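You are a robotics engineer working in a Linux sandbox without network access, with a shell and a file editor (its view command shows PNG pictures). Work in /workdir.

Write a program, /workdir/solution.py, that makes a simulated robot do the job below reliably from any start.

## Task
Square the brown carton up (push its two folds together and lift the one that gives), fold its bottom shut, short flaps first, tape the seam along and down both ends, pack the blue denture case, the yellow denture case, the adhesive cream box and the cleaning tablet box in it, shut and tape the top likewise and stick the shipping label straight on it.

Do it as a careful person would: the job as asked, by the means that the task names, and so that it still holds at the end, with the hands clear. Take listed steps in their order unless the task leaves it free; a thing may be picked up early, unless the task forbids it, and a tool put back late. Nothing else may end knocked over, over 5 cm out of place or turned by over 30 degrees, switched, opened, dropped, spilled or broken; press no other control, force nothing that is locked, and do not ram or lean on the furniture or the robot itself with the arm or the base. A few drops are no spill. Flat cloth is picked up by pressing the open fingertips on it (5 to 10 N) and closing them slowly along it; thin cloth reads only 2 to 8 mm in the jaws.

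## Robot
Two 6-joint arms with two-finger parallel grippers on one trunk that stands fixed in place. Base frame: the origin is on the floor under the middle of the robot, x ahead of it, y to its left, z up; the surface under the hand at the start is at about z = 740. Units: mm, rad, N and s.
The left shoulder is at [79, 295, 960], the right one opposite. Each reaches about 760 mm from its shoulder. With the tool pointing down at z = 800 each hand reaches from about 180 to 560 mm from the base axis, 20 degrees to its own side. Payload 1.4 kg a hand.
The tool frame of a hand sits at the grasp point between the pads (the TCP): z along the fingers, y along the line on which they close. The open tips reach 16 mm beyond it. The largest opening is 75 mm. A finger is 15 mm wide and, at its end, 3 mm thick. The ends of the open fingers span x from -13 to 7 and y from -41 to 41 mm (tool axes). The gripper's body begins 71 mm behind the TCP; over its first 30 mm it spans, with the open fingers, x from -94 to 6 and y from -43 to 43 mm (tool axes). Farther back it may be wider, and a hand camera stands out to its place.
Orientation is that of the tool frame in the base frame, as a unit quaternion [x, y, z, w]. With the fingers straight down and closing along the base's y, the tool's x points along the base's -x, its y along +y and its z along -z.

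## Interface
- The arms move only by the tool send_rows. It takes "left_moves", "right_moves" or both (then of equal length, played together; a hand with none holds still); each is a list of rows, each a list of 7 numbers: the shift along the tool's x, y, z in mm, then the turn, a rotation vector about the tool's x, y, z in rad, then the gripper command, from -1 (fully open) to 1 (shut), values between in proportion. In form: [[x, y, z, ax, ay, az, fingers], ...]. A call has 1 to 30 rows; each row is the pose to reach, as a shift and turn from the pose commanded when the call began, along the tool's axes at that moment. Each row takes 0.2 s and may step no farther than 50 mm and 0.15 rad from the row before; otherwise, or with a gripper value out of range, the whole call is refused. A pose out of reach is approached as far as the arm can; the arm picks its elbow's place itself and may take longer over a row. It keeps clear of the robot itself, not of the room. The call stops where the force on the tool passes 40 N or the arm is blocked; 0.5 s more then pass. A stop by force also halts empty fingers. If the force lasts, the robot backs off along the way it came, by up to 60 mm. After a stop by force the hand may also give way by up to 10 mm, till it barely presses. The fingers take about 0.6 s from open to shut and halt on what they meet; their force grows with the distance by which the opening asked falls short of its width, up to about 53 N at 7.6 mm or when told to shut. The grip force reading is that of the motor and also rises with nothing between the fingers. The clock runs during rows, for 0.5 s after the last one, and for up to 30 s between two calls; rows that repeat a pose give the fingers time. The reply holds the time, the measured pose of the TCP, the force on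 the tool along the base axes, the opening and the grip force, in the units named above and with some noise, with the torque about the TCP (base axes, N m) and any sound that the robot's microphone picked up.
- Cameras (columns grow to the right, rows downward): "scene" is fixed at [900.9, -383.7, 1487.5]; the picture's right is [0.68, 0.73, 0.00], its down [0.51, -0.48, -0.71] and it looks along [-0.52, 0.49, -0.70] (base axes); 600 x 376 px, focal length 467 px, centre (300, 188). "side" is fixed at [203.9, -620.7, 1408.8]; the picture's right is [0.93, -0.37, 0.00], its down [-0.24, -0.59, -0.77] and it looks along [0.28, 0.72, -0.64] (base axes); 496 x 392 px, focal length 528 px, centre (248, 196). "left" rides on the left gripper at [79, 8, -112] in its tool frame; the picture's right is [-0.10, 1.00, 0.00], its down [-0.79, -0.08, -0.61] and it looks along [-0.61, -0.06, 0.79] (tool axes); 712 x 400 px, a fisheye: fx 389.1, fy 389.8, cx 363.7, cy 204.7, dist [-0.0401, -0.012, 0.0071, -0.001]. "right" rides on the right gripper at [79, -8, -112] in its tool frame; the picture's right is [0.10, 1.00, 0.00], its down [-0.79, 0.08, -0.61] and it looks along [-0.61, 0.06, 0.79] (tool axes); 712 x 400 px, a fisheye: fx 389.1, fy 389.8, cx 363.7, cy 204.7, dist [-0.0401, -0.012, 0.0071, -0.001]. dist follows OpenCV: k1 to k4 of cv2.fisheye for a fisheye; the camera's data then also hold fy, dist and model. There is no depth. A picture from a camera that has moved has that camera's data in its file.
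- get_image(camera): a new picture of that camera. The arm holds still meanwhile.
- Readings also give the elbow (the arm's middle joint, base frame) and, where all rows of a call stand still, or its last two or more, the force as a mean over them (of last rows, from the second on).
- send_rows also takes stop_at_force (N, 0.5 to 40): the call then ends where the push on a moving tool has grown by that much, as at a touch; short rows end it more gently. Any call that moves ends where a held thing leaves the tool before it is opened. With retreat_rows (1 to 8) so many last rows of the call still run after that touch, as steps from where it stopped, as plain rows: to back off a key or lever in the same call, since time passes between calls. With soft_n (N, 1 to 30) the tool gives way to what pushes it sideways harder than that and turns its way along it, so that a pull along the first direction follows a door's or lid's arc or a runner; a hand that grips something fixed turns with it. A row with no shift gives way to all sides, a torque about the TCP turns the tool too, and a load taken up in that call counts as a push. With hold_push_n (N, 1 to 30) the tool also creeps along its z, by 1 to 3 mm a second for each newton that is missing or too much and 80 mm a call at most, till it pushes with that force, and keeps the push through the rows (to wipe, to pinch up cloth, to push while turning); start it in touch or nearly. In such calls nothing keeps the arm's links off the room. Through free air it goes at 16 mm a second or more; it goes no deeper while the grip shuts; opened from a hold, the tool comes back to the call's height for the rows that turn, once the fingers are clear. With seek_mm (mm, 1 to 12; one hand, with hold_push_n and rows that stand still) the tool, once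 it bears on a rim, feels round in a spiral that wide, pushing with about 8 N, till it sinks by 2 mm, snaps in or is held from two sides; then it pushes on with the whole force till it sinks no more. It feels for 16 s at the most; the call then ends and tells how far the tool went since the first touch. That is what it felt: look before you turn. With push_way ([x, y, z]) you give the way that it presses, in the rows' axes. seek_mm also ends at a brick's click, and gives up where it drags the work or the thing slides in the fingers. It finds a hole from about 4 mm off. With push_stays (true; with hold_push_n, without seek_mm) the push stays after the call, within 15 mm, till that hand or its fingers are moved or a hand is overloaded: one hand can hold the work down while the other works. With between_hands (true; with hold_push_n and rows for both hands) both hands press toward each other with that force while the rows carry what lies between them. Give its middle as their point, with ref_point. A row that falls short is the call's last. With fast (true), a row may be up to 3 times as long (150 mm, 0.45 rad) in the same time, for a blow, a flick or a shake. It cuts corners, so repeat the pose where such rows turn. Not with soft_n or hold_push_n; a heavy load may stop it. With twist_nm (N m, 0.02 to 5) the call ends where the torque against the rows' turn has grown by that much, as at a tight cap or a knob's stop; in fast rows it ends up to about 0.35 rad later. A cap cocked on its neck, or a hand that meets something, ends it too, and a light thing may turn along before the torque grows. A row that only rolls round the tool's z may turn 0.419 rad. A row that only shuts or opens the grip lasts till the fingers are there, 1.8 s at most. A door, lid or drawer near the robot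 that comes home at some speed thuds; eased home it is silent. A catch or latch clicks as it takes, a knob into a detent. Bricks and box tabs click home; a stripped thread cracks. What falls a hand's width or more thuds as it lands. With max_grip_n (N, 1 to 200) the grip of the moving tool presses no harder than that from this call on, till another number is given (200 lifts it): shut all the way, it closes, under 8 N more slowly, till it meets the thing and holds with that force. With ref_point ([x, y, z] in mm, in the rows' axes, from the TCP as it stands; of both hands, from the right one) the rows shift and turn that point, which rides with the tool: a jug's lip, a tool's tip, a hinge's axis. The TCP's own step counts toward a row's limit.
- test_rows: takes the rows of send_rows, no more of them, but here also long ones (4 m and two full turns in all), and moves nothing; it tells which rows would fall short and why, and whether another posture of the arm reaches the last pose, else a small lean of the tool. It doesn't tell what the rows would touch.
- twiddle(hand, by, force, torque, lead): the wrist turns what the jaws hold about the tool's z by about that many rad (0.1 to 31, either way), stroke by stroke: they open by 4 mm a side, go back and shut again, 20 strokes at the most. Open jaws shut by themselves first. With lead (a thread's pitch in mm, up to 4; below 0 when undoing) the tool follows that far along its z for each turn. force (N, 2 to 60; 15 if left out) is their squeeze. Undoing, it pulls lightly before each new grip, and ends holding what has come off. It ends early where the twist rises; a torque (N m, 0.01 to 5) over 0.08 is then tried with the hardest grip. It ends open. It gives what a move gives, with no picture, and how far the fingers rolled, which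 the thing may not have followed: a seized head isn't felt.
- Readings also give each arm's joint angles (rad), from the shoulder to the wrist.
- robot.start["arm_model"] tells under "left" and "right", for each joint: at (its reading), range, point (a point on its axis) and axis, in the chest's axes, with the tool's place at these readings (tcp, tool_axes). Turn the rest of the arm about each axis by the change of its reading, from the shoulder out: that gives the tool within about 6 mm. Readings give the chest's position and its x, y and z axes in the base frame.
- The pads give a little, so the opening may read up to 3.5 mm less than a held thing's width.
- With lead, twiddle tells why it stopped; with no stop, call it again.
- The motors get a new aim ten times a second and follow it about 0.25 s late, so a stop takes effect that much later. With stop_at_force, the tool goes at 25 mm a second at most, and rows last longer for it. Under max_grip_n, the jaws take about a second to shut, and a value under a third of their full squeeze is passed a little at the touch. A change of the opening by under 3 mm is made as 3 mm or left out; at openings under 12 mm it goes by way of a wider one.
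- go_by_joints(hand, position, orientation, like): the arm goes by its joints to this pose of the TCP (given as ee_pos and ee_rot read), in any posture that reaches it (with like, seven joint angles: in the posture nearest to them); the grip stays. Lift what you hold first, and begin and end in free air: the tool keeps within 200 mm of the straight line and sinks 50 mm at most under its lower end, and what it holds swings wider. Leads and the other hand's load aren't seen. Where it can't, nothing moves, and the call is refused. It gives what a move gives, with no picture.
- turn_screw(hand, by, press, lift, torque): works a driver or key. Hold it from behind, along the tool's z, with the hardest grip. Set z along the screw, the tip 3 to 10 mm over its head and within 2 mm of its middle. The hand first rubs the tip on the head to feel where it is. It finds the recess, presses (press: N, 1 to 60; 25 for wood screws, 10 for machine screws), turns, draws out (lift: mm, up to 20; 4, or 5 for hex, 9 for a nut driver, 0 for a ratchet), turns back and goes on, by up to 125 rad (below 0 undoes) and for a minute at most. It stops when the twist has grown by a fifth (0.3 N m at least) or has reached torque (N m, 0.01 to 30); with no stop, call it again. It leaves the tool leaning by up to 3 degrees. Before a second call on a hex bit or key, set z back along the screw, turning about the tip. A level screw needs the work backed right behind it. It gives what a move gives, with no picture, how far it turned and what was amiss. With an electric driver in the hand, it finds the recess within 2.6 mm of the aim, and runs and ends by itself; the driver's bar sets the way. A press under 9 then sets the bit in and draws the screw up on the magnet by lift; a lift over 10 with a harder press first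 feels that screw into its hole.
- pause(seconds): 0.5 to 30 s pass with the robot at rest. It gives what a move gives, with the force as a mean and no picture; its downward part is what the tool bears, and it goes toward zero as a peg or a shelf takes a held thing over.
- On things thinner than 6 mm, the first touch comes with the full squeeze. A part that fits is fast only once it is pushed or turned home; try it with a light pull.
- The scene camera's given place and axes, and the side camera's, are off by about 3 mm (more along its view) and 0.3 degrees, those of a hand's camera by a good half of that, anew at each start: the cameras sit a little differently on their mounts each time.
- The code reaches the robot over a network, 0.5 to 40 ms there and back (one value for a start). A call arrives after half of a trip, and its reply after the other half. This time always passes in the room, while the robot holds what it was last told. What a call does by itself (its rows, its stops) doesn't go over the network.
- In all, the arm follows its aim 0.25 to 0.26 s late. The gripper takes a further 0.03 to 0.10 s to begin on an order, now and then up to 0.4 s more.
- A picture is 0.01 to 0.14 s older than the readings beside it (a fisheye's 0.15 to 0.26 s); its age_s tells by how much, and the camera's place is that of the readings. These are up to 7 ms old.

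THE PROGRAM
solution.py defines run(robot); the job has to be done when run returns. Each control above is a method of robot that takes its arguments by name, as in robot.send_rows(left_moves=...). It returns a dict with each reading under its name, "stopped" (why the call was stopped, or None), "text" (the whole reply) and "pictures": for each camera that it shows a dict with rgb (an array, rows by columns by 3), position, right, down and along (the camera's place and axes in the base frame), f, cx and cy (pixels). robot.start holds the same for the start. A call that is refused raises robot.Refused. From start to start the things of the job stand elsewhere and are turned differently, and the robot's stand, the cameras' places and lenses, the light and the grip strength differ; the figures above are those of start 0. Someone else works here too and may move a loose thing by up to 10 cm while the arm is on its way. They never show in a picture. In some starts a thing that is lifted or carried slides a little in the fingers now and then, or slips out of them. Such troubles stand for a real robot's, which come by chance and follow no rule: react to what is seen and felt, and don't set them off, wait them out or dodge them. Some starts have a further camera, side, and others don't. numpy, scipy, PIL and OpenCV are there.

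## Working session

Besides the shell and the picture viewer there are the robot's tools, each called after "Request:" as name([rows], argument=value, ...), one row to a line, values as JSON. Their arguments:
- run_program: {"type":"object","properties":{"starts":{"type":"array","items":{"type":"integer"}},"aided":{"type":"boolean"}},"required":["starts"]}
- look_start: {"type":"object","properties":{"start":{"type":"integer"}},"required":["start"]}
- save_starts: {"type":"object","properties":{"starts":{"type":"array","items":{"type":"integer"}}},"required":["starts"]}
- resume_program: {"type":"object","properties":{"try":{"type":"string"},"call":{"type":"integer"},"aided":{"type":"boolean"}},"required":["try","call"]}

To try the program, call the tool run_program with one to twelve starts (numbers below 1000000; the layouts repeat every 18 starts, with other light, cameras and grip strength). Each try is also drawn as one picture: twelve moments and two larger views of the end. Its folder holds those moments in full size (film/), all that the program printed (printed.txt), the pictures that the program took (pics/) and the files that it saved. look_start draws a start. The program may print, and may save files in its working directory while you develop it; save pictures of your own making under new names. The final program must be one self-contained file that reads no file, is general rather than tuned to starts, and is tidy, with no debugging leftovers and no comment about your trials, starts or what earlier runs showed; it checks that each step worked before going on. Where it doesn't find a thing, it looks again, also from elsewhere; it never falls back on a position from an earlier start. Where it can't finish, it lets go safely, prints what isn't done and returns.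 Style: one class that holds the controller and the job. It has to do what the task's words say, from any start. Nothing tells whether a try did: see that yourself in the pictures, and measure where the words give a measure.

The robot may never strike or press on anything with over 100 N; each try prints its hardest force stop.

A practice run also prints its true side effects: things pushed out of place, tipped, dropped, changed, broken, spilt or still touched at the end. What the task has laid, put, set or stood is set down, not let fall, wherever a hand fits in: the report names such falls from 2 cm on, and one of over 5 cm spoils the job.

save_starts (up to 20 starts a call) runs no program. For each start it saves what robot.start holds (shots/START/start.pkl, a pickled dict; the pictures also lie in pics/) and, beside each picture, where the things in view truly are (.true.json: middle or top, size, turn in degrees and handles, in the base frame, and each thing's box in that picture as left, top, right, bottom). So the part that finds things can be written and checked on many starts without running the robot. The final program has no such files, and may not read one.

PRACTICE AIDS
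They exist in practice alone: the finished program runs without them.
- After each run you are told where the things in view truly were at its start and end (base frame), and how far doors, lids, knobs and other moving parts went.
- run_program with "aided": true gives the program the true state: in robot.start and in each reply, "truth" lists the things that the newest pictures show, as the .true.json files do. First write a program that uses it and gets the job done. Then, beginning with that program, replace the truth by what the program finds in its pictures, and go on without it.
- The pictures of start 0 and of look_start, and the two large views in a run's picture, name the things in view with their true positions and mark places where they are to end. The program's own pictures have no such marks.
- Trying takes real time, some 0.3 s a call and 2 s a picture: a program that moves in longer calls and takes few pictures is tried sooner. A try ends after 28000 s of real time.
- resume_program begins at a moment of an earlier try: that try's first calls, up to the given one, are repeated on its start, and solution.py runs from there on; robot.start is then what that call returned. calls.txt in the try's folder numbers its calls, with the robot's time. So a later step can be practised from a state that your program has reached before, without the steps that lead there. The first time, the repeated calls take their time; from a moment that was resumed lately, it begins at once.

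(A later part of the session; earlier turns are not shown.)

```bash
cd /workdir && cat f/10_see* f/30_look* f/35_find*
```

```text
# Colours as ranges: the least and most hue, the least and most saturation, the least brightness, and their worth.
WHITE, STICKER = (-99, 399, -1, 0.16, 2.1, 1), (-99, 399, -1, 0.2, 1.5, 0)
COLOURS = {"carton": [(20, 46, 0.25, 0.5, 0.2, 1), (20, 60, 0.4, 2, 0.2, 0)], "gun": [(-15, 14, 0.42, 2, 0.3, 1)], "label": [WHITE],
           "blue denture case": [(195, 230, 0.36, 2, 0.3, 1), (198, 228, 0.15, 2, 1.5, 1), STICKER],
           "yellow denture case": [(34, 62, 0.52, 2, 0.5, 1), (30, 62, 0.8, 2, 0.4, 1), (44, 66, 0.22, 2, 2.2, 1), STICKER],
           "cleaning tablet box": [(236, 330, 0.11, 2, 0.2, 1)], "adhesive cream box": [WHITE, (110, 185, 0.12, 2, 1, 1)],
           "tape": [(15, 44, 0.55, 2, 0.7, 1), (10, 44, 0.1, 2, 1.9, 1)]}
CARD = vec(2.36, 2, 1.5)
FAINT, GLIMPSED, SEEN, WELL_SEEN = 0.4, 0.55, 0.7, 0.85
# A finger's and the palm's corners, as the hand's own camera sees them.
FINGER_RIM = np.array([(x, y, z) for x, z, thick in ((7, 16, 3), (-5, 16, 3), (7, -45, 26), (7, -62, 26), (-55, -42, 26), (-97, -56, 26)) for y in (-1, thick)])
PALM_RIM = np.array([(x, y, z) for x in (-97, 6) for y in range(-45, 46, 10) for z in (-64, -88)])
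LENS = vec(79, 0, -112)


def aimed(target, far, axes, off=25):
    """The tool's pose at which its camera has the target that far away, and that far off the fingers' line."""
    return tool_at(target, axes, LENS + times(far, vec(-sin(off), 0, cos(off))))


def camera_pose(picture):
    return vec(*picture["position"]), vec(*(picture[axis] for axis in ("right", "down", "along")))


def sharpened(rgb):
    """The picture with each pixel on the light or the dark side of an edge, not between."""
    rgb = np.float32(cv2.GaussianBlur(rgb, (0, 0), 0.8))
    light, dark = cv2.dilate(rgb, None), cv2.erode(rgb, None)
    return np.uint8(np.where((2 * rgb - light - dark).sum(-1, keepdims=True) > 0, light, dark))


def view_of(camera, picture):
    rgb = np.asarray(picture["rgb"])
    return dict(camera=camera, rgb=rgb, planes=cv2.split(sharpened(rgb)), clear=np.ones(rgb.shape[:2], np.uint8), pose=camera_pose(picture),
                focal=vec(picture["f"], picture.get("fy", picture["f"])), centre=vec(picture["cx"], picture["cy"]), bend=picture.get("dist"))


def to_pixels(view, points):
    local = (points - view["pose"][0]) @ view["pose"][1]
    off = size(local[..., :2]) + 1e-9
    angle = np.minimum(np.arctan2(off, local[..., 2]), 1.5)
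    out = np.tan(angle) if view["bend"] is None else angle * np.polyval([*view["bend"][::-1], 1], angle ** 2)
    return view["centre"] + view["focal"] * times(out / off, local[..., :2])


def to_rays(view, pixels):
    """The pixels' directions in the camera's axes."""
    flat = (pixels - view["centre"]) / view["focal"]
    out = size(flat) + 1e-9
    angle = np.arctan(out)
    for _ in range(0 if view["bend"] is None else 6):
        angle = out / np.polyval([*view["bend"][::-1], 1], angle ** 2)
    return np.concatenate([times(np.sin(angle) / out, flat), np.cos(angle)[..., None]], -1)


def sample(image, pixels):
    return ndimage.map_coordinates(image, [pixels[..., 1], pixels[..., 0]], np.float32, order=1)


def colour(view, pixels):
    return np.stack([sample(plane, pixels) for plane in view["planes"]], -1)


def cover_hull(view, points):
    hull = cv2.convexHull(to_pixels(view, points).astype(np.int32))
    cv2.polylines(cv2.fillConvexPoly(view["clear"], hull, 0), [hull], True, 0, 9)


def cover_spheres(view, centres, radii):
    radii = view["focal"][0] * 1.1 * np.minimum(radii / size(centres - view["pose"][0]), 1)
    for centre, radius in zip(to_pixels(view, centres).astype(int).tolist(), radii):
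        cv2.circle(view["clear"], centre, int(radius), 0, -1)


def likeness(rgb, name):
    """From -1 to 1, how much these colours, in shares of grey, are that thing's."""
    hue, saturation, brightness = np.moveaxis(cv2.cvtColor(np.float32(rgb).reshape(1, -1, 3), cv2.COLOR_RGB2HSV).reshape(rgb.shape), -1, 0)
    hue = (hue + 40) % 360 - 40
    return np.max([least((hue - first) / 4, (last - hue) / 4, (saturation - pale) / 0.04, (deep - saturation) / 0.04, (brightness / dark - 1) / 0.15, worth)
                   for first, last, pale, deep, dark, worth in COLOURS[name]], 0).clip(-1)


def entry(eye, rays, box):
    """At which share of each ray the box begins."""
    start, half = (np.float32(v)[..., None] for v in (apply(back(box[1]), eye - box[0]), box[2]))
    pace = 1 / (np.float32(back(box[1])) @ np.float32(rays.T) + 1e-9)
    middle, depth = -start * pace, half * abs(pace)
    near, far = np.moveaxis(middle - depth, -2, 0), np.moveaxis(middle + depth, -2, 0)
    first, last = np.maximum(np.maximum(*near[:2]), near[2]), np.minimum(np.minimum(*far[:2]), far[2])
    return np.where((first < last) & (first > 0), first, np.inf)


def meeting(eye, rays, boxes):
    return least(*(entry(eye, rays, box) for box in boxes)) < np.inf


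def matches(views):
    """Rows of two views' numbers and a ray of each toward what seems the same spot."""
    sift, seen, found = cv2.SIFT_create(1000, contrastThreshold=0.02), [], []
    for i, view in enumerate(views):
        keys, marks = sift.detectAndCompute(cv2.cvtColor(view["rgb"], cv2.COLOR_RGB2GRAY), cv2.erode(view["clear"], np.ones((7, 7))))
        if len(keys) > 9:
            marks, rays = np.sqrt(marks / marks.sum(1, keepdims=True)), to_rays(view, np.array([key.pt for key in keys]) - 0.25)
            for j, other_marks, other_rays in seen:
                unlike = 1 - marks @ other_marks.T
                best, two = unlike.argmin(1), np.partition(unlike, 1, 1)[:, :2]
                sure = (unlike.argmin(0)[best] == np.arange(len(marks))) & (two[:, 0] < 0.64 * two[:, 1])
                found.append(np.c_[np.full((len(rays), 2), (i, j)), rays, other_rays[best]][sure][::sure.sum() // 60 + 1])
            seen.append((i, marks, rays))
    return np.vstack(found)


def crossing(eyes, axes, pairs):
    """By how many pixels the paired rays miss each other, and whether they meet at a likely place."""
    i, j = pairs[:, :2].T.astype(int)
    one, other, base = np.einsum("nij,nj->ni", axes[i], pairs[:, 2:5]), np.einsum("nij,nj->ni", axes[j], pairs[:, 5:]), eyes[j] - eyes[i]
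    normal = np.cross(one, other)
    square = (normal ** 2).sum(1) + 1e-9
    far = np.array([(np.cross(base, ray) * normal).sum(1) / square for ray in (other, one)])
    return 390 * (normal * base).sum(1) / np.sqrt(square) / (np.hypot(*far) + 1e-9), (far > 80).all(0) & (far < 1200).all(0) & (square > 0.01)

    # Seeing

    def lens(self, hand, q, error):
        return within(true_pose(hand, q, error), (self.mount[hand][0] + error[11:14], spin(error[14:]) @ self.mount[hand][1]))

    def view(self, camera):
        """The camera's latest picture at its true pose, with the arms marked as hiding what is behind them."""
        view = view_of(camera, self.now["pictures"][camera])
        if camera in HANDS:
            view["angles"] = solve(camera, within(view["pose"], inverse(self.mount[camera])))[0] + self.link_angles(camera) - self.angles(camera)
            view["pose"] = self.lens(camera, view["angles"], self.error[camera])
            finger = FINGER_RIM + (0, self.now[camera + "_opening"] / 2, 0)
            for rim in finger, finger * (1, -1, 1), PALM_RIM:
                cover_hull(view, self.point(camera, rim))
            view["clear nearby"] = view["clear"].copy()
        else:
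            view["pose"] = shifted(view["pose"], self.offset[camera])
        for hand in HANDS:
            centres, radii, _ = self.spheres(hand, self.pose(hand), self.now[hand + "_opening"])
            own = 2 * len(FINGER) + len(PALM)
            shown = slice(own, own + len(self.carried[hand])) if hand == camera else slice(None)
            cover_spheres(view, centres[0, shown], radii[shown] + 7)
        self.keep(view)  #DEV
        return view

    def look(self, *cameras):
        self.call("pause", seconds=0.5)
        TRUTH.clear()  #DEV
        views = []
        for camera in cameras or (*HANDS, *self.offset):
            self.call("get_image", camera=camera)
            views.append(self.view(camera))
        return views

    def balance(self, views):
        """Finds each camera's grey from how it shows the flat carton."""
        points = within(self.bench, (vec(*np.mgrid[-170:130:8, -220:220:8], 10).reshape(-1, 3), EYE))[0]
        for camera in {view["camera"] for view in views}:
            rgb = np.vstack([colour(view, to_pixels(view, points)) for view in views if view["camera"] == camera] + [np.tile(70 * CARD, (9, 1))])
            red, green, blue = rgb.T
            self.grey[camera] = np.median(rgb[(red > blue + 30) & (red > 1.25 * blue) & (red < 2.1 * blue) & (red < 1.35 * green)], 0) / CARD

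    def hiding(self, name):
        """The boxes that may hide the thing, with what is in and on the carton."""
        return self.room(name) + [grown(within(within(self.at["carton"], pose), HULLS[other][-1]), 4) for other, pose in self.load.items()]

    def sight(self, view, points, hiding):
        """The colours at those points, and whether they are in plain view."""
        pixels, rays, grey = to_pixels(view, points), points - view["pose"][0], self.grey[view["camera"]]
        plain = np.all([sample(view["clear"], pixels) > 0.99] + [entry(view["pose"][0], rays, box) > 1 for box in hiding], 0)
        return np.minimum(colour(view, pixels) / grey, 250 / grey.max()), plain

    def find(self, name, model, views):
        """The place and turn at which the thing's colour best fills its outline and no more, as seen from above."""
        boxes, room = model(0, 0, np.arange(0, 360, 10)), self.hiding(name)
        top = max(np.max(box[0][..., 2] + apply(abs(box[1]), box[2])[..., 2]) for box in boxes)
        grid = within(self.bench, (vec(*np.mgrid[-270:401:5, -470:471:5], top - TABLE - 3), EYE))[0]
        votes, count = -0.3, 0.6
        for view in views:
            rgb, plain = self.sight(view, grid.reshape(-1, 3), room)
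            votes, count = votes + plain * likeness(rgb, name), count + plain
        chart, near = np.float32(votes / count).reshape(grid.shape[:2]), vec(*np.mgrid[-210:211:5, -210:211:5], 0)
        outlines = np.float32(meeting(1e5 * EZ, near.reshape(-1, 3) - 1e5 * EZ, boxes)).reshape(-1, *near.shape[:2])
        rings = [cv2.dilate(outline, None, iterations=3) - outline for outline in outlines]
        filled = np.array([cv2.filter2D(chart, -1, outline / outline.sum() - 0.6 * ring / ring.sum()) for outline, ring in zip(outlines, rings)])
        k, i, j = np.argwhere(filled == filled[:, 20:-20, 20:-20].max())[0]
        return *grid[i, j, :2], wrap(10 * k + heading(self.bench[1][:, 0]))

    def fit(self, name, model, guess, spans, views, hiding=None):
        """The model's parameters at which its boxes best cover the thing's colour, and how well they do."""
        guess, spans, chance = vec(*guess), vec(*spans), np.random.default_rng(0)
        best, hiding = guess, self.hiding(name) if hiding is None else hiding

        def samples(reach, blur=4, count=2400):
            boxes = model(*(best + reach * spans * chance.uniform(-1, 1, (count // len(model(*best)), len(best)))).T)
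            shares = chance.uniform(-2, 2, (len(boxes), count // len(boxes), 3)).clip(-1, 1)
            points = np.vstack([box[0] + apply(box[1], share * box[2]) for box, share in zip(boxes, shares)])
            points += chance.normal(0, blur, points.shape)
            for view in views:
                rgb, plain = self.sight(view, points, hiding)
                if plain.sum() > 9:
                    eye, worth = view["pose"][0], 1 if view["camera"] in HANDS else 0.5
                    yield eye, points[plain] - eye, worth * likeness(rgb[plain], name)

        for reach in 1, 1, 0.5, 0.25, 0.12, 0.06:
            seen = list(samples(reach))
            for step in reach * np.diag(spans)[spans > 0]:
                tried = best + np.linspace(-1, 1, 9)[:, None] * step
                boxes = model(*tried.T)
                best = tried[np.argmax(sum(meeting(eye, rays, boxes) @ like for eye, rays, like in seen) - 8 * size((tried - guess) / (spans + 1e-9)) ** 2)]
        boxes = [shifted(box, 2 * CORNERS) for box in model(*best)]
        seen = [(meeting(eye, rays, boxes).mean(0), like) for eye, rays, like in samples(0, 9)]
        inside, outside = (sum(like[hit == side].sum() for hit, like in seen) / (30 + sum(abs(like[hit == side]).sum() for hit, like in seen)) for side in (1, 0))
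        return best, (inside - outside) / 2

    def find_bench(self, views, near, span):
        """Finds the bench by its edges, and with it what stands round it."""
        def score(x, y, yaw):
            total = 0
            for view, (rim, across) in itertools.product(views, BENCH_RIMS):
                pixels = [to_pixels(view, within(level(x, y, yaw), (rim + side * width * across, EYE))[0]) for side in (-1, 1)]
                step = np.subtract(*(np.log(colour(view, side) + 10) for side in pixels))
                plain = least(*(sample(view["clear"], side) for side in pixels))
                total = total + size(times(plain, np.clip(5 * step - 4 * step.mean(-1, keepdims=True), -0.3, 0.3)).mean(-2))
            return total

        for width, reach in (20, span), (7, (20, 20, 4)):
            near = search(score, *zip(np.subtract(near, reach), np.add(near, reach)))[0]
        self.bench = level(*near)
        self.things.update({name: [within(self.bench, box)] for name, box in FURNITURE.items()})
        self.balance(views)
        return near

    def watch(self, hand, target, *avoid, far=400):
        """Brings a free hand to its own side, clear of those spheres, with its camera on the target."""
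        room, others = self.room(), [(centres, radii + 15) for centres, radii in map(all_of, (self.standing(OTHER[hand]), *avoid))]

        def score(away, *lean):
            pose = aimed(target, away, leaning(*lean))
            off = size(within(pose, (LENS, EYE))[0] - target - far * vec(-0.35, 0.5 * SIDE[hand], 0.8))
            return (least(self.gaps(self.spheres(hand, pose, 75), room, others), 45) - off / 8 - abs(lean[2]) / 10)[:, 0]

        (away, *lean), _ = search(score, (far - 60, far + 200), (-30, 70), (-60, 60), (-120, 120), crowd=48)
        say("watch", hand, vec(away, *lean), search.best) if search.best < 15 else 0  #DEV
        self.travel(hand, aimed(target, away, leaning(*lean)), 75)

    def survey(self, hand):
        """Pictures of the table from postures that differ as much as they can."""
        u, v, far, *lean = np.random.default_rng(0).uniform((-40, -200, 270, -50, -70, -180), (160, 240, 420, 80, 70, 180), (5000, 6)).T
        poses = aimed(within(self.bench, (vec(u, v, 0), EYE))[0], far, leaning(*lean), 28)
        free = np.flatnonzero(self.gaps(self.spheres(hand, poses), self.room(), [self.standing(OTHER[hand])]) > 35)
        q, chosen, views = motor_angles(hand, poses, self.error[hand])[0], [free[0]], []
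        while len(chosen) < 14:
            chosen.append(free[size((q[free, None] - q[chosen]) * (2, 2, 2, 1.5, 1.5, 1)).min(1).argmax()])
        while chosen:
            nearest = chosen.pop(abs(q[chosen] - self.angles(hand)).max(1).argmin())
            self.travel(hand, row(poses, nearest), 0)
            views += self.look(hand)
        return views

    def calibrate(self, views):
        """Finds the arms' errors, and the wrist's play in each view, at which the rays to the same spots meet best."""
        pairs, q = matches(views), np.reshape([view["angles"] for view in views], (2, -1, 6))

        def lenses(shares):
            poses = []
            for hand, angles, share in zip(HANDS, q.copy(), shares.reshape(2, -1)):
                self.error[hand] = arm_error(hand, self.home[hand], share[:len(USUAL_ERROR)])
                angles[:, 3:] += 0.12 * share[len(USUAL_ERROR):].reshape(-1, 3)
                poses.append(self.lens(hand, angles, self.error[hand]))
            return joined(*poses)

        steps = np.eye(2 * len(USUAL_ERROR) + 3 * len(views))
        shares = np.zeros(len(steps))
        for blur in 25, 12, 6, 3, 1.5, 0.8, 0.8:
            miss, likely = crossing(*lenses(shares), pairs)
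            weight = likely / (blur + miss ** 2 / blur)
            slopes = np.array([crossing(*lenses(shares + step / 1000), pairs)[0] - miss for step in steps]) * 1000 * weight
            shares -= np.linalg.solve(slopes @ slopes.T + steps, slopes @ (miss * weight) + shares)
        for view, *pose in zip(views, *lenses(shares)):
            view["pose"] = pose
        say("pairs", len(pairs), (likely & (abs(miss) < 1.5)).sum(), "%.2f" % np.median(abs(miss[likely & (abs(miss) < 3)])))  #DEV

    def get_bearings(self):
        """Looks the table over, learns from the pictures how the arms are off, and finds everything."""
        self.things, views = {}, self.look(*HANDS, "scene")
        self.balance(views)
        x, y, yaw = self.find("carton", flat_panels, views)
        flat = self.fit("carton", flat_panels, (x, y, wrap(yaw, 180)), (25, 25, 8), views)[0]
        bench = self.find_bench(views, flat + (24, 14, -5), (35, 40, 20))
        self.things["clutter"], views = [within(self.bench, (vec(100, 0, 0), EYE, vec(260, 420, 80)))], []
        for hand in HANDS:
            self.watch(OTHER[hand], self.on_top(0, -230 * SIDE[hand]))
            views += self.survey(hand)
        self.calibrate(views)
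        self.goal = {hand: self.pose(hand) for hand in HANDS}
        self.watch("right", self.on_top(0, -230))
        del self.things["clutter"]
        fixed = self.look(*self.offset)
        self.balance(views + fixed)
        flat, quality = self.fit("carton", flat_panels, flat, (35, 35, 8), views)
        say("flat q%d" % (100 * quality))  #DEV
        if quality < FAINT:
            raise RuntimeError("the carton isn't found")
        for view in fixed:
            seen, quality = self.fit("carton", flat_panels, flat, (20, 20, 0), [view])
            self.offset[view["camera"]] = (flat - seen) * (quality > SEEN and size(flat - seen) < 25)
            say("offset", view["camera"], flat - seen, "%.2f" % quality)  #DEV
        self.find_bench(views[::2], bench, (35, 40, 12))
        TRUTH.update(EVER)  #DEV
        unseen = [name for name in ("label", "gun", *GOODS) if not self.spot(name, views)]
        self.put_carton(lying(level(*flat), 2))
        self.judge("carton", 1)  #DEV
        for name in unseen:
            with contextlib.suppress(RuntimeError):
                self.seek(name)

    def on_top(self, u, v):
        return self.bench[0] + self.bench[1] @ vec(u, v, 0)

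    def on_bench(self, spheres):
        """How far the spheres stay behind the table's near edge."""
        return ((spheres[0] - self.bench[0]) @ self.bench[1][:, 0]).min((-1, -2)) - BENCH_EDGE

    def best_fit(self, name, model, guesses, spans, views):
        """The first good fit near one of the guesses or, failing that, wherever the thing shows best."""
        anywhere = ((*self.find(name, lambda *place: model(*place, *guess[3:]), views), *guess[3:]) for guess in guesses)
        fits = []
        for guess in itertools.chain(guesses, anywhere):
            fits.append(self.fit(name, model, guess, spans, views))
            if fits[-1][1] > WELL_SEEN and len(fits) >= len(guesses):
                break
        return max(fits, key=lambda found: found[1])

    def spot(self, name, views):
        """Notes where a loose thing lies; tells whether it is seen."""
        def pose(x, y, yaw):
            return level(x, y, yaw, TABLE + SHAPES[name][1])

        known = placing(self.at.get(name, self.bench))
        (x, y, yaw), quality = self.best_fit(name, lambda *place: shape(name, pose(*place)), [known], (15, 15, 60 if name in GOODS else 20), views)
        if quality > GLIMPSED or name not in self.at:
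            self.put(name, pose(x, y, known[2] + wrap(yaw - known[2], 360 if name == "gun" else 180)))
        self.judge(name, quality)  #DEV
        return quality > GLIMPSED

    def spot_carton(self, views):
        """Notes how the carton stands or lies, as expected or as it may, with its shear and its upper flaps; tells whether it is seen."""
        states = [(self.at["carton"], self.shear), *self.maybe]
        stances = np.array([pose[1] for pose, _ in states])
        ends = vec(*(49 + 70 * cos(flaps.min()) for flaps in (self.lower, self.upper))).clip(51)

        def pose(x, y, yaw, state, shear):
            axes = stances[np.int32(state)]
            half = vec(98.5, 3.5 + 70 * cos(shear), ends[np.int32(axes[..., 2, 2] < 0)])
            return vec(x, y, TABLE + (abs(axes[..., 2, :]) * half).sum(-1)), turn(EZ, wrap(yaw, 180)) @ axes

        def model(*state):
            return panels(pose(*state[:5]), state[4], state[5:], self.lower)

        guesses = [(*place[:2], 0, state, shear, *self.upper) for state, ((place, _), shear) in enumerate(states)]
        found, quality = self.best_fit("carton", model, guesses, (25, 25, 12, 0, 20, *[25 * (stances[0, 2, 2] > 0.9)] * 4), views)
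        if quality > SEEN:
            self.shear, self.maybe = found[4] if found[4] > -82 else -88, []
            self.put_carton(pose(*found[:4], self.shear), found[5:])
        self.judge("carton", quality)  #DEV
        return quality > SEEN

    def seek(self, name):
        """Looks for the thing with the free hands, where it is expected and then over the whole table."""
        free = [hand for hand in HANDS if not self.push[hand][0].any() and not self.held[hand]]
        for target, far in (self.at[name][0], 400), *((self.on_top(60, v), 500) for v in (0, -200, 200)):
            for hand in sorted(free, key=lambda hand: SIDE[hand] * (self.goal[hand][0] - target)[1]):
                self.watch(hand, target, far=far)
            views = self.look()
            if self.spot_carton(views) if name == "carton" else self.spot(name, views):
                return views
        raise RuntimeError(f"the {name} isn't found")

    def approach(self, name, plan):
        """Brings a hand to the start of a plan for a loose thing, anew if that has moved. Gives the plan with its path set by a last look."""
        for _ in range(5):
            before, (hand, opening, path, *rest) = self.at[name], plan()
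            self.make_way(hand, path)
            self.travel(hand, row(path, 0), opening)
            if not self.spot(name, self.look(hand)):
                self.seek(name)
            if apart(before, self.at[name]) < 16:
                if apart(self.goal[hand], row(path, 0)) > 5:
                    self.travel(hand, row(path, 0), opening)
                return hand, within(self.at[name], within(inverse(before), path)), *rest
        raise RuntimeError(f"the {name} doesn't stay in its place")

    def insist(self, attempt, done, trouble, tries=3):
        """Makes the attempt and looks at the carton, until it is done."""
        while not done():
            if not tries:
                raise RuntimeError(trouble)
            self.stage(trouble)  #DEV
            attempt()
            self.seek("carton")
            tries -= 1

    def check_grip(self, *hands):
        if min(self.now[hand + "_opening"] for hand in hands) < 1.2:
            raise RuntimeError("a flap isn't in the jaws")
```

```bash
cd /workdir && cat f/40_square* f/50_close*
```

```text
    # Squaring

    def plan_squaring(self, flat):
        """Where the fingertips take the two folds, how the hands lean, to where the carton is slid while flat, and how far when half open."""
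        room, first = self.room("carton"), 90 + self.shear
        usual = np.clip((flat[0] - self.on_top(0, -114)) @ flat[1][:, 1], 70 * (first == 2), 110)

        def score(along, ahead, yaw, slide, *leans):
            place, gaps = within(flat, level(ahead, 10, yaw, 0)), []
            for hand, lean in zip(HANDS, (leans[:2], leans[2:])):
                path = joined(at_fold(flat, hand, along, lean, first, out=vec(12, -10)), at_fold(place, hand, along, lean, vec(first, 60, 138), slide * vec(0, 1, 1)))
                gaps.append(self.gaps(self.spheres(hand, path, FOLD_JAWS[hand]), room, table=TABLE - 30).min(-1))
            tube = within(place, (vec(0, 70 - slide * vec(0, 1), 74), EYE))
            upright, slid = (outline(row(tube, [k]), vec(118, 97, 74)) for k in (0, 1))
            hoisting = tube[0][:, 1, 0] - 118 * tube[1][:, 0, 0, 0] - 268
            return least(*gaps, 12) + least(clearance(upright, TRUNK[:1]), clearance(slid, room) - 10, 8) + least(hoisting, 0) * 0.6 \
                + least(clearance(outline(shifted(place, 20 * EZ), vec(118, 165, 0), 9), room), 0) / 2 \
                - (abs(vec(along, ahead, yaw, slide, *leans) - (0, 0, 0, usual, 10, -30, 20, 20)) @ (0.12, 0.25, 0.5, 0.15, 0.2, 0.6, 0.2, 0.6))[:, 0]

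        shifts = np.array([(0, 60), (-20, 20)]) * (first < 20)
        bounds = (-38, 20), *shifts, (0, 200), (3, 35), (-34, -22), (3, 40), (14, 24)
        (along, ahead, yaw, slide, *leans), _ = search(score, *bounds, rounds=14)
        say("squaring", vec(along, ahead, yaw, slide, *leans), search.best)  #DEV
        return along, within(flat, level(ahead, 10, yaw, 0)), slide, dict(zip(HANDS, (leans[:2], leans[2:])))

    def square(self):
        """Pushes the folds together, lifts the right one, and takes it well past square, as the card springs back.
        If that fold doesn't give, it is taken higher the next time, and if it slips off, lower."""
        def lie():
            return *self.at["carton"][0][:2], heading(-self.at["carton"][1][:, 2]), 90 + self.shear

        for _ in range(3):
            flat = flat_under(*lie())
            along, place, slide, leans = self.plan_squaring(flat)
            self.travel_both({hand: at_fold(flat, hand, along, leans[hand], lie()[3], out=25, up=50) for hand in HANDS}, 0)
            views = self.look()
            if self.spot_carton(views) and apart(flat, flat_under(*lie())) < 20:
                break
        # The left fingertips stand a little off their fold, and the right ones slide the carton up to them.
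        flats = {hand: within(flat_under(*self.fit("carton", flat_panels, lie(), (12, 12, 0, 0), [view])[0]), (10 * EY, EYE)) for hand, view in zip(HANDS, views)}
        first, raised = 90 + self.shear, {}
        say("own", *((flats[hand][0] - flat[0])[:2] for hand in HANDS))  #DEV

        def hands(*state, up=0, only=HANDS, **out):
            return {hand: at_fold(flats[hand], hand, along, leans[hand], *state, up=up + raised.get(hand, 0), **out) for hand in only}

        def squeeze(angle, force):
            self.press("left", place[1] @ vec(0, -0.95 * force, -1), FOLD_SPOT["left"])
            self.press("right", place[1] @ vec(0, force, -force * np.tan(rad(angle / 3))), FOLD_SPOT["right"])
            sent = self.move(10, **hands(angle))
            gap = size(np.subtract(*(self.point(hand, FOLD_SPOT[hand]) for hand in HANDS)))
            self.show("%d %d N gap %.1f" % (angle, force, gap), "lr", place)  #DEV
            return gap if sent else 0

        def opened():
            _, across, up = np.subtract(*(self.point(hand, FOLD_SPOT[hand]) for hand in HANDS)) @ place[1]
            return heading(vec(across - 190, -up))

        touching = {hand: tool_at(within(flats[hand], (vec(along, 180 * SIDE[hand] - 10, 0), EYE))[0], pose[1], vec(7, 3 * SIDE[hand], 16))
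                    for hand, pose in hands(only=HANDS[:1 + (first == 2)]).items()}
        self.follow(25, **{hand: shifted(pose, times(vec(25, 18), EZ)) for hand, pose in touching.items()})
        self.move(4, **touching)
        for hand in touching:
            self.press(hand, -4 * EZ)
        self.move(**touching)
        raised.update({hand: np.clip(self.pose(hand)[0][2] - pose[0][2], 0, 2) for hand, pose in touching.items()})
        say("raised", *raised.values(), *(self.pose(hand)[0] - touching[hand][0] for hand in touching))  #DEV
        raised["right"] = raised["right"] + self.higher if first == 2 else -5
        self.relax("right")
        self.move(right=joined(shifted(self.goal["right"], 20 * EZ), hands(first, out=35, up=12)["right"]))
        self.opening["right"] = FOLD_JAWS["right"]
        self.follow(6, **hands(first, out=vec(22, 13, -3), only=["right"]))
        squeeze(first, min(8, 1 / sin(first)))
        flats.update(left=place, right=place)
        if first < 20:
            width = squeeze(first, 10)
            for angle, force in (14, 10), (18, 15), (21, 17), (24, 20), (27, 23), (28, 26), (28, 29):
                gap = squeeze(angle, force)
                if gap < max(width - 0.3 - force / 4.3, 310):
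                    break
                self.correct("right")
            self.higher += 1.5 if force > 20 else -1.5 * (gap < 300)
        self.rub["right"] = np.zeros(3)
        for angle, force in (25, 15), (32, 11.5), (40, 8.5), (50, 6), (60, 3.5):
            if angle > min(opened() + 3, max(first, 59)) and not 255 < squeeze(angle, force) < 335 - angle / 2.5:
                self.relax(*HANDS)
                self.move(**hands(angle, out=vec(10, 30), up=vec(10, 50)))
                self.maybe = [(lying(place, rest), rest - 90) for rest in (20, 60)]
                return
        self.relax("left")
        raised["left"] += 10
        raised["right"] -= 5 * (first == 2)
        self.press("right", 2 * place[1][:, 1], FOLD_SPOT["right"])
        self.follow(20, **hands(np.clip(opened() - 3, 60, 75), vec(0, 0, slide), out=vec(4, 0, 0)))
        self.show("slid", "lr", place)  #DEV
        self.follow(25, **hands(vec(75, 90, 100), slide))
        self.show("upright", "lr", place)  #DEV
        self.press("right", place[1] @ vec(0, 2, -6), FOLD_SPOT["right"])
        self.settle("right", rounds=1)
        self.move(**hands(100, slide, out=vec(20, 70), up=vec(50, 200), only=["left"]))
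        self.press("right", place[1] @ vec(0, 2, -4), FOLD_SPOT["right"])
        self.move(10, **hands(vec(110, 120, 130, 138), slide, up=3, only=["right"]))
        self.call("pause", seconds=12)
        self.show("over", "r", place)  #DEV
        self.relax("right")
        self.move(10, **hands(vec(135, 120, 105, 90, 85), slide, up=vec(10, 10, 10, 10, 60), only=["right"]))
        place = within(place, (-slide * EY, EYE))
        self.shear, self.maybe = 0, [(lying(place, rest), rest - 90) for rest in (10, 50)]
        self.put_carton(lying(place, 90))

    def square_up(self):
        self.insist(self.square, lambda: self.shear > -9, "the carton doesn't come square", 5)

    def plan_hoisting(self):
        """The hand, and its path, that takes the lying carton by its uppermost bottom flap and stands it on its other end."""
        carton, room, plans = self.at["carton"], self.room("carton"), []
        tilt, drawn, lift = np.array([(0, 0, 0), (15, 0, 0), (30, 0.1, 6), (44, 0.55, 15), (57, 1, 15), (68, 1, 6), (79, 1, 3), (90, 1, 1)]).T
        edge = vec(0, -73.5, -118)

        def paths(side, bend, slant, along, last, ahead):
            pivot = within(carton, (edge + times(drawn * (191.5 - ahead), EZ), EYE))[0] + times(lift, EZ)
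            tube = tool_at(pivot, carton[1] @ turn(EX, -tilt), edge)
            grips = flap_grip(tube, 90, tilt - np.clip(tilt + 0.65 * bend - 4, bend, last), slant, along, 48, side)
            entering = flap_grip(carton, 90, self.upper[1], slant, along, 45)[0], grips[1][..., :1, :, :]
            return tube, joined(withdrawn(entering, vec(60, 0)), grips, withdrawn(row(grips, [-1]), 70))

        for hand, side in itertools.product(HANDS, (-1, 1)):
            def score(bend, slant, along, last, ahead):
                tube, path = paths(side, bend, slant, along, last, ahead)
                entering, sides = self.spheres(hand, row(path, [0, 1]), 75), [flap(carton, facing, 0) for facing in (0, 180)]
                return least(self.gaps(self.spheres(hand, path, 20), room).min(-1), clearance(entering, room + sides) + 8, 30,
                             clearance(outline(row(tube, slice(2, None)), vec(97, 72, 118)), room) + 18, self.on_bench(outline(row(tube, [-1]), vec(97, 72, 118), 2)) + 15) \
                    - (bend / 3 + abs(slant) / 10 + abs(along) / 6 + abs(last - 86 - 0.65 * bend) / 4 + abs(ahead) / 15)[:, 0]

            way, best = search(score, (15, 52), (-55, 55), (-40, 40), (85, 115), (-40, 60), crowd=48)
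            plans.append((best, hand, *paths(side, *way)))
            say("hoist", hand, side, way, best) if best > -20 else 0  #DEV
        return max(plans, key=lambda plan: plan[0])[1:]

    def hoist(self):
        self.square_up()
        hand, tube, path = self.plan_hoisting()
        self.make_way(hand, path, outline(tube, vec(97, 72, 118)))
        self.travel(hand, row(path, 0), 75)
        self.follow(20, **{hand: row(path, 1)})
        self.show("in", hand[0])  #DEV
        self.opening[hand] = 0
        self.move(6, **{hand: row(path, [2, 2, 2])})
        self.check_grip(hand)
        for k in range(3, 10):
            self.show("hoist", hand[0])  #DEV
            self.move(12, **{hand: row(path, k)})
            self.correct(hand)
        self.show("hoist", hand[0])  #DEV
        self.relax(hand)
        self.jaws(hand, 36)
        self.move(**{hand: row(path, -1)})
        self.maybe = [(self.at["carton"], self.shear)]
        self.put_carton(within(row(tube, -1), (np.zeros(3), turn(EZ, 180))), np.zeros(4))

    def stand_up(self):
        self.insist(self.hoist, lambda: self.at["carton"][1][2, 2] > 0.9, "the carton doesn't stand on its end")

    # Folding

    def carton_room(self, x, y, yaw):
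        """How much room the standing carton has on its way to that place."""
        *pose, half = body(self.at["carton"], 118)
        way = between(pose, level(x, y, yaw, pose[0][2]), vec(0.3, 0.65, 1))
        return least(box_room(way, half, self.room("carton")), self.on_bench(outline(row(way, [-1]), half, 2)) + 30)

    def set_carton(self, target):
        """One hand takes the standing carton by a long flap and sets it there."""
        share, lift, out = np.array([(0, 0, 110), (0, 0, 52), (0, 4, 52), (0.33, 4, 52), (0.67, 4, 52), (1, 4, 52), (1, 0, 52), (1, 0, 115)]).T
        way, room, plans = shifted(between(self.at["carton"], target, share), times(lift, EZ)), self.room("carton"), []
        for hand, facing, side in itertools.product(HANDS, FACINGS[1::2], (-1, 1)):
            def gripping(slant, along):
                return flap_grip(way, facing, self.upper[facing // 90], slant, along, out, side)

            def score(slant, along):
                spheres = self.spheres(hand, gripping(slant, along), 45)
                return least(self.gaps(spheres, room).min(-1), clearance(spheres, map(flap, [way] * 2, FACINGS[::2], self.upper[::2])) + 10, 25) \
                    - (abs(slant) / 8 + abs(along) / 4)[:, 0]

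            grip, best = search(score, (-60, 60), (-50, 50), crowd=24, rounds=4)
            plans.append((best, hand, gripping(*grip)))
        best, hand, path = max(plans, key=lambda plan: plan[0])
        say("set", placing(target), hand, best)  #DEV
        self.make_way(hand, path, outline(way, vec(97, 72, 118)))
        self.travel(hand, row(path, 0), 45)
        self.follow(20, **{hand: row(path, 1)})
        self.jaws(hand, 0)
        self.check_grip(hand)
        self.show("gripped", hand[0])  #DEV
        self.move(10, **{hand: row(path, slice(2, 7))})
        self.settle(hand)
        self.show("set", hand[0])  #DEV
        self.jaws(hand, 30)
        self.move(**{hand: row(path, -1)})
        self.put_carton(target)

    def bring_carton(self, target):
        self.insist(lambda: self.set_carton(target), lambda: apart(self.at["carton"], target) < 25, "the carton doesn't get to its place")

    def spread_long_flaps(self):
        """Bends both long flaps outward, so that they are out of the short ones' way."""
        carton, first = self.at["carton"], dict(zip(HANDS, self.upper[1::2]))
        room = self.room("carton") + self.things["carton"][1::2]

        def gripping(hand, slant, along, side):
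            return flap_grip(carton, 90 * SIDE[hand], vec(first[hand], first[hand], -42, SPREAD, SPREAD), slant, along, vec(105, 52, 52, 52, 110), side)

        def arm(hand, *way):
            spheres = self.spheres(hand, gripping(hand, *way), 36)
            return spheres, least(self.gaps(spheres, room), 20).min(-1) - np.abs(vec(*way)).sum((-1, -2)) / 40

        ways = self.plan_pair(arm, (-50, 50), (-50, 50), (-1, 1))

        def hands(k):
            return {hand: row(gripping(hand, *way), k) for hand, way in ways.items()}

        self.travel_both(hands(0), 45)
        self.settle(*HANDS, rounds=1)
        self.move(8, **hands(1))
        self.opening.update(left=0, right=0)
        self.move(**hands([1] * 4))
        self.check_grip(*HANDS)
        self.move(**hands(2))
        self.show("spread", "lr", carton)  #DEV
        self.relax(*HANDS)
        self.move(**hands(3))
        self.opening.update(left=30, right=30)
        self.move(**hands([3, 3, 3, 3, 4]))
        self.put_carton(carton, (self.upper[0], SPREAD, self.upper[2], SPREAD))

    def open_wide(self):
        self.insist(self.spread_long_flaps, lambda: self.upper[1::2].max() < -6, "the long flaps don't stay out")

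    def fold_short_flaps(self):
        """A hand to each flap, so that their pushes cancel. They go well past level, as the card springs back."""
        self.bring_carton(self.taping_place())
        self.open_wide()
        carton, room, facing = self.at["carton"], self.room("carton") + self.things["carton"][2::2], {"left": 0, "right": 180}
        folding, out = np.r_[-20, -32, np.linspace(-20, 121, 13)], np.r_[92, 62, np.linspace(53, 47, 13)]

        def pushing(hand, x, y, roll, dx, dy):
            share = np.linspace(0, 1, 15)
            return tool_at(on_flap(carton, facing[hand], folding, 0, out), leaning(x + share * dx + (out - 60).clip(0) / 3, y + share * dy, roll))

        def arm(hand, *way):
            spheres = self.spheres(hand, pushing(hand, *way))
            gaps = least(self.gaps(spheres, room), self.slant_gaps(spheres, *(flap(carton, end, folding.clip(-5)) for end in (0, 180))), 18)
            return spheres, gaps.min(-1) - (np.hypot(*way[:2]) / 5 + np.hypot(*way[3:]) / 30)[:, 0]

        ways = self.plan_pair(arm, (-40, 60), (-60, 60), (-180, 180), (-30, 30), (-30, 30))

        def hands(k):
            return {hand: row(pushing(hand, *way), k) for hand, way in ways.items()}

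        self.travel_both(hands(0), 0)
        self.follow(25, **hands([0, 1]))
        for k, angle in enumerate(folding[2:], 2):
            for hand in HANDS:
                self.press(hand, -np.clip(angle / 3, 0, 4.5) * flap(carton, facing[hand], angle)[1][:, 0])
            if not self.follow(20, **hands(k)):
                break
        self.call("pause", seconds=8)
        self.show("short %d" % folding[k], "lr", carton)  #DEV
        self.relax(*HANDS)
        self.move(20, **hands([*range(k, min(k, 5), -1), 0]))
        self.put_carton(carton, np.where((1, 0, 1, 0), 0.6 * max(angle, 0), self.upper))

    def fold_long_flaps(self, target):
        """The right hand sets the carton to the target by its right flap and rolls that over the short flaps, which the left keeps down.
        Then the left hand folds the other flap."""
        carton, room, (_, last, _, spread) = self.at["carton"], self.room("carton"), self.upper
        rolled, folding = np.linspace(spread, 60, 4), np.linspace(last - 20, 97, 12)
        yielding = np.interp(folding, (-5, 15, 35), (60, 52, 43))

        def spanning(sideways, lean, across):
            return within(target, tool_at(vec(0, across, np.full(4, 42)), turn(EX, sideways) @ turn(EY, lean) @ frame(-EZ, EX)))

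        def pushing(along, x, y, roll, dx, dy):
            share = np.linspace(0, 1, 12)
            return tool_at(on_flap(target, 90, folding, along, 52), leaning(x + share * dx, y + share * dy, roll))

        def first(slant, where, *span):
            free = joined(flap_grip(carton, -90, spread, slant, where, vec(100, 52)), flap_grip(target, -90, 44, slant, where, vec(52, 115)))
            right, left = self.spheres("right", flap_grip(target, -90, rolled, slant, where), 4), self.spheres("left", spanning(*span), 75)
            coming = self.spheres("left", withdrawn(spanning(*span), vec(0, 24, 50, 125)), 75)
            return least(self.gaps(self.spheres("right", free, 45), room).min(-1), self.gaps(right, room, [left]).min(-1), 20,
                         clearance(right, [body(target), flap(target, 90, -2)]) + 11, self.gaps(coming, room).min(-1),
                         clearance(coming, [flap(target, 90, last)]) + 5, clearance(left, [flap(target, -90, rolled)]) + 5) \
                - (abs(where / 20) + abs(span[0] + 29) / 6 + abs(span[1] / 3) + abs(span[2] / 20))[:, 0]

        def second(*way):
            left, right = self.spheres("left", pushing(*way)), self.spheres("right", rolling(yielding), 4)
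            gaps = least(self.gaps(left, room, [right]), self.slant_gaps(left, flap(target, 90, folding.clip(last - 5))), 18)
            return gaps.min(-1) - (abs(way[0]) / 10 + np.hypot(*way[1:3]) / 6 + np.hypot(*way[4:]) / 30)[:, 0]

        def rolling(angle, out=52, place=target):
            return flap_grip(place, -90, angle, slant, where, out)

        (slant, where, *span), _ = search(first, (50, 84), (-76, -35), (-37, 10), (-4, 4), (0, 40))
        say("long", vec(slant, where, *span), search.best)  #DEV
        way, _ = search(second, (-70, 0), (-40, 60), (-60, 60), (-180, 180), (-30, 30), (-30, 30))
        say("second", way, search.best)  #DEV
        holding, path = row(spanning(*span), 0), pushing(*way)
        self.make_way("right", joined(rolling(spread, 100, carton), rolling(spread)))
        self.travel("right", rolling(spread, 100, carton), 45)
        self.follow(20, right=rolling(spread, 52, carton))
        self.jaws("right", 0)
        self.check_grip("right")
        self.show("gripped", "r", carton)  #DEV
        self.move(10, right=joined(shifted(self.goal["right"], 3 * EZ), shifted(rolling(spread), 3 * EZ), rolling(spread)))
        self.settle("right")
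        self.show("set", "r", target)  #DEV
        self.put_carton(target)
        if spread < 15:
            self.travel("left", withdrawn(holding, 125), 75)
            if not (self.follow(25, left=withdrawn(holding, 25)) and self.follow(10, left=holding)):
                raise RuntimeError("the left hand doesn't get down to the short flaps")
            self.settle("left", rounds=1)
            self.show("shorts", "l", target)  #DEV
            if not self.follow(16, left=holding, right=rolling(rolled[1:])):
                self.relax(*HANDS)
                self.move(right=rolling(spread))
                raise RuntimeError("the right flap doesn't fold")
            self.show("roll", "lr", target)  #DEV
            self.relax("left")
            self.move(left=withdrawn(holding, 125))
        self.put_carton(target, (80, last, 80, 60))
        self.travel("left", shifted(row(path, 0), target[1] @ vec(0, 20, 50)), 0)
        self.follow(30, left=shifted(row(path, 0), 15 * target[1][:, 1]))
        self.show("outside", "lr", target)  #DEV
        for k, angle in enumerate(folding):
            force = np.clip((angle - last) / 3, 0, 5.7) * flap(target, 90, angle)[1][:, 0]
            self.press("left", -force)
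            self.press("right", force * (1, 1, 0))
            self.move(20, left=row(path, k), right=rolling(yielding[k]))
            self.correct("left")
            self.show("push %d" % angle, "lr", target)  #DEV
            if self.behind("right") > 30:
                self.relax(*HANDS)
                self.move(left=row(path, np.arange(k, -1, -1)), right=rolling(yielding[k]))
                raise RuntimeError("the left flap doesn't fold")
        self.relax("right")
        self.jaws("right", 25)
        self.move(right=rolling(vec(40, 25), 115))
        self.show("both", "lr", target)  #DEV
        self.relax("left")
        self.move(left=joined(row(path, [10, 8, 6]), shifted(row(path, 6), 70 * EZ)))
        self.put_carton(target, (80, 52, 80, 32))

    def hold_shut(self):
        """The right hand comes down on the rims of both long flaps."""
        carton = self.at["carton"]
        path = across_seam(carton, 15, vec(11, -4, -32, -20, 0), vec(100, 72, 60, 34, 0), vec(60, 60, 56, 44, 38))
        self.make_way("right", path)
        self.travel("right", row(path, 0), 14)
        for k in range(1, 5):
            self.follow(12, right=row(path, k))
            self.show("down", "r", carton)  #DEV
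        self.relax("right")
        self.press("right", -11 * EZ, HEEL)
        self.settle("right", rounds=1)
        self.follow(12, right=row(path, -1))
        self.put_carton(carton, np.full(4, 90))
        self.show("hold", "r", carton)  #DEV

    def lift_off(self):
        """The right hand leaves the seam, straight up from where it is."""
        self.relax("right")
        path = shifted(self.pose("right"), apply(self.at["carton"][1], vec(0, vec(0, 0, -4, -93), vec(4, 4, 28, 55))))
        if not (self.move(right=path) or self.move(right=row(path, -1))):
            raise RuntimeError("the right hand doesn't get off the seam")

    def fold_flaps(self):
        if self.upper[3] < 15:
            self.insist(self.fold_short_flaps, lambda: self.upper[::2].min() > 50, "the short flaps don't stay folded")
        self.stage("long flaps")  #DEV
        self.station = self.taping_place()
        self.fold_long_flaps(self.station)

    def shut_end(self):
        """Folds the flaps in, the short ones first, and has the right hand hold them all down."""
        def folded():
            return self.upper.min() > 70 or self.upper[1::2].min() > 15 and apart(self.at["carton"], self.station) < 45

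        self.insist(self.fold_flaps, folded, "the long flaps don't stay folded")
        self.stage("hold")  #DEV
        self.hold_shut()
        self.seek("carton")
        if self.upper.min() < 70:
            raise RuntimeError("the long flaps don't shut")
```

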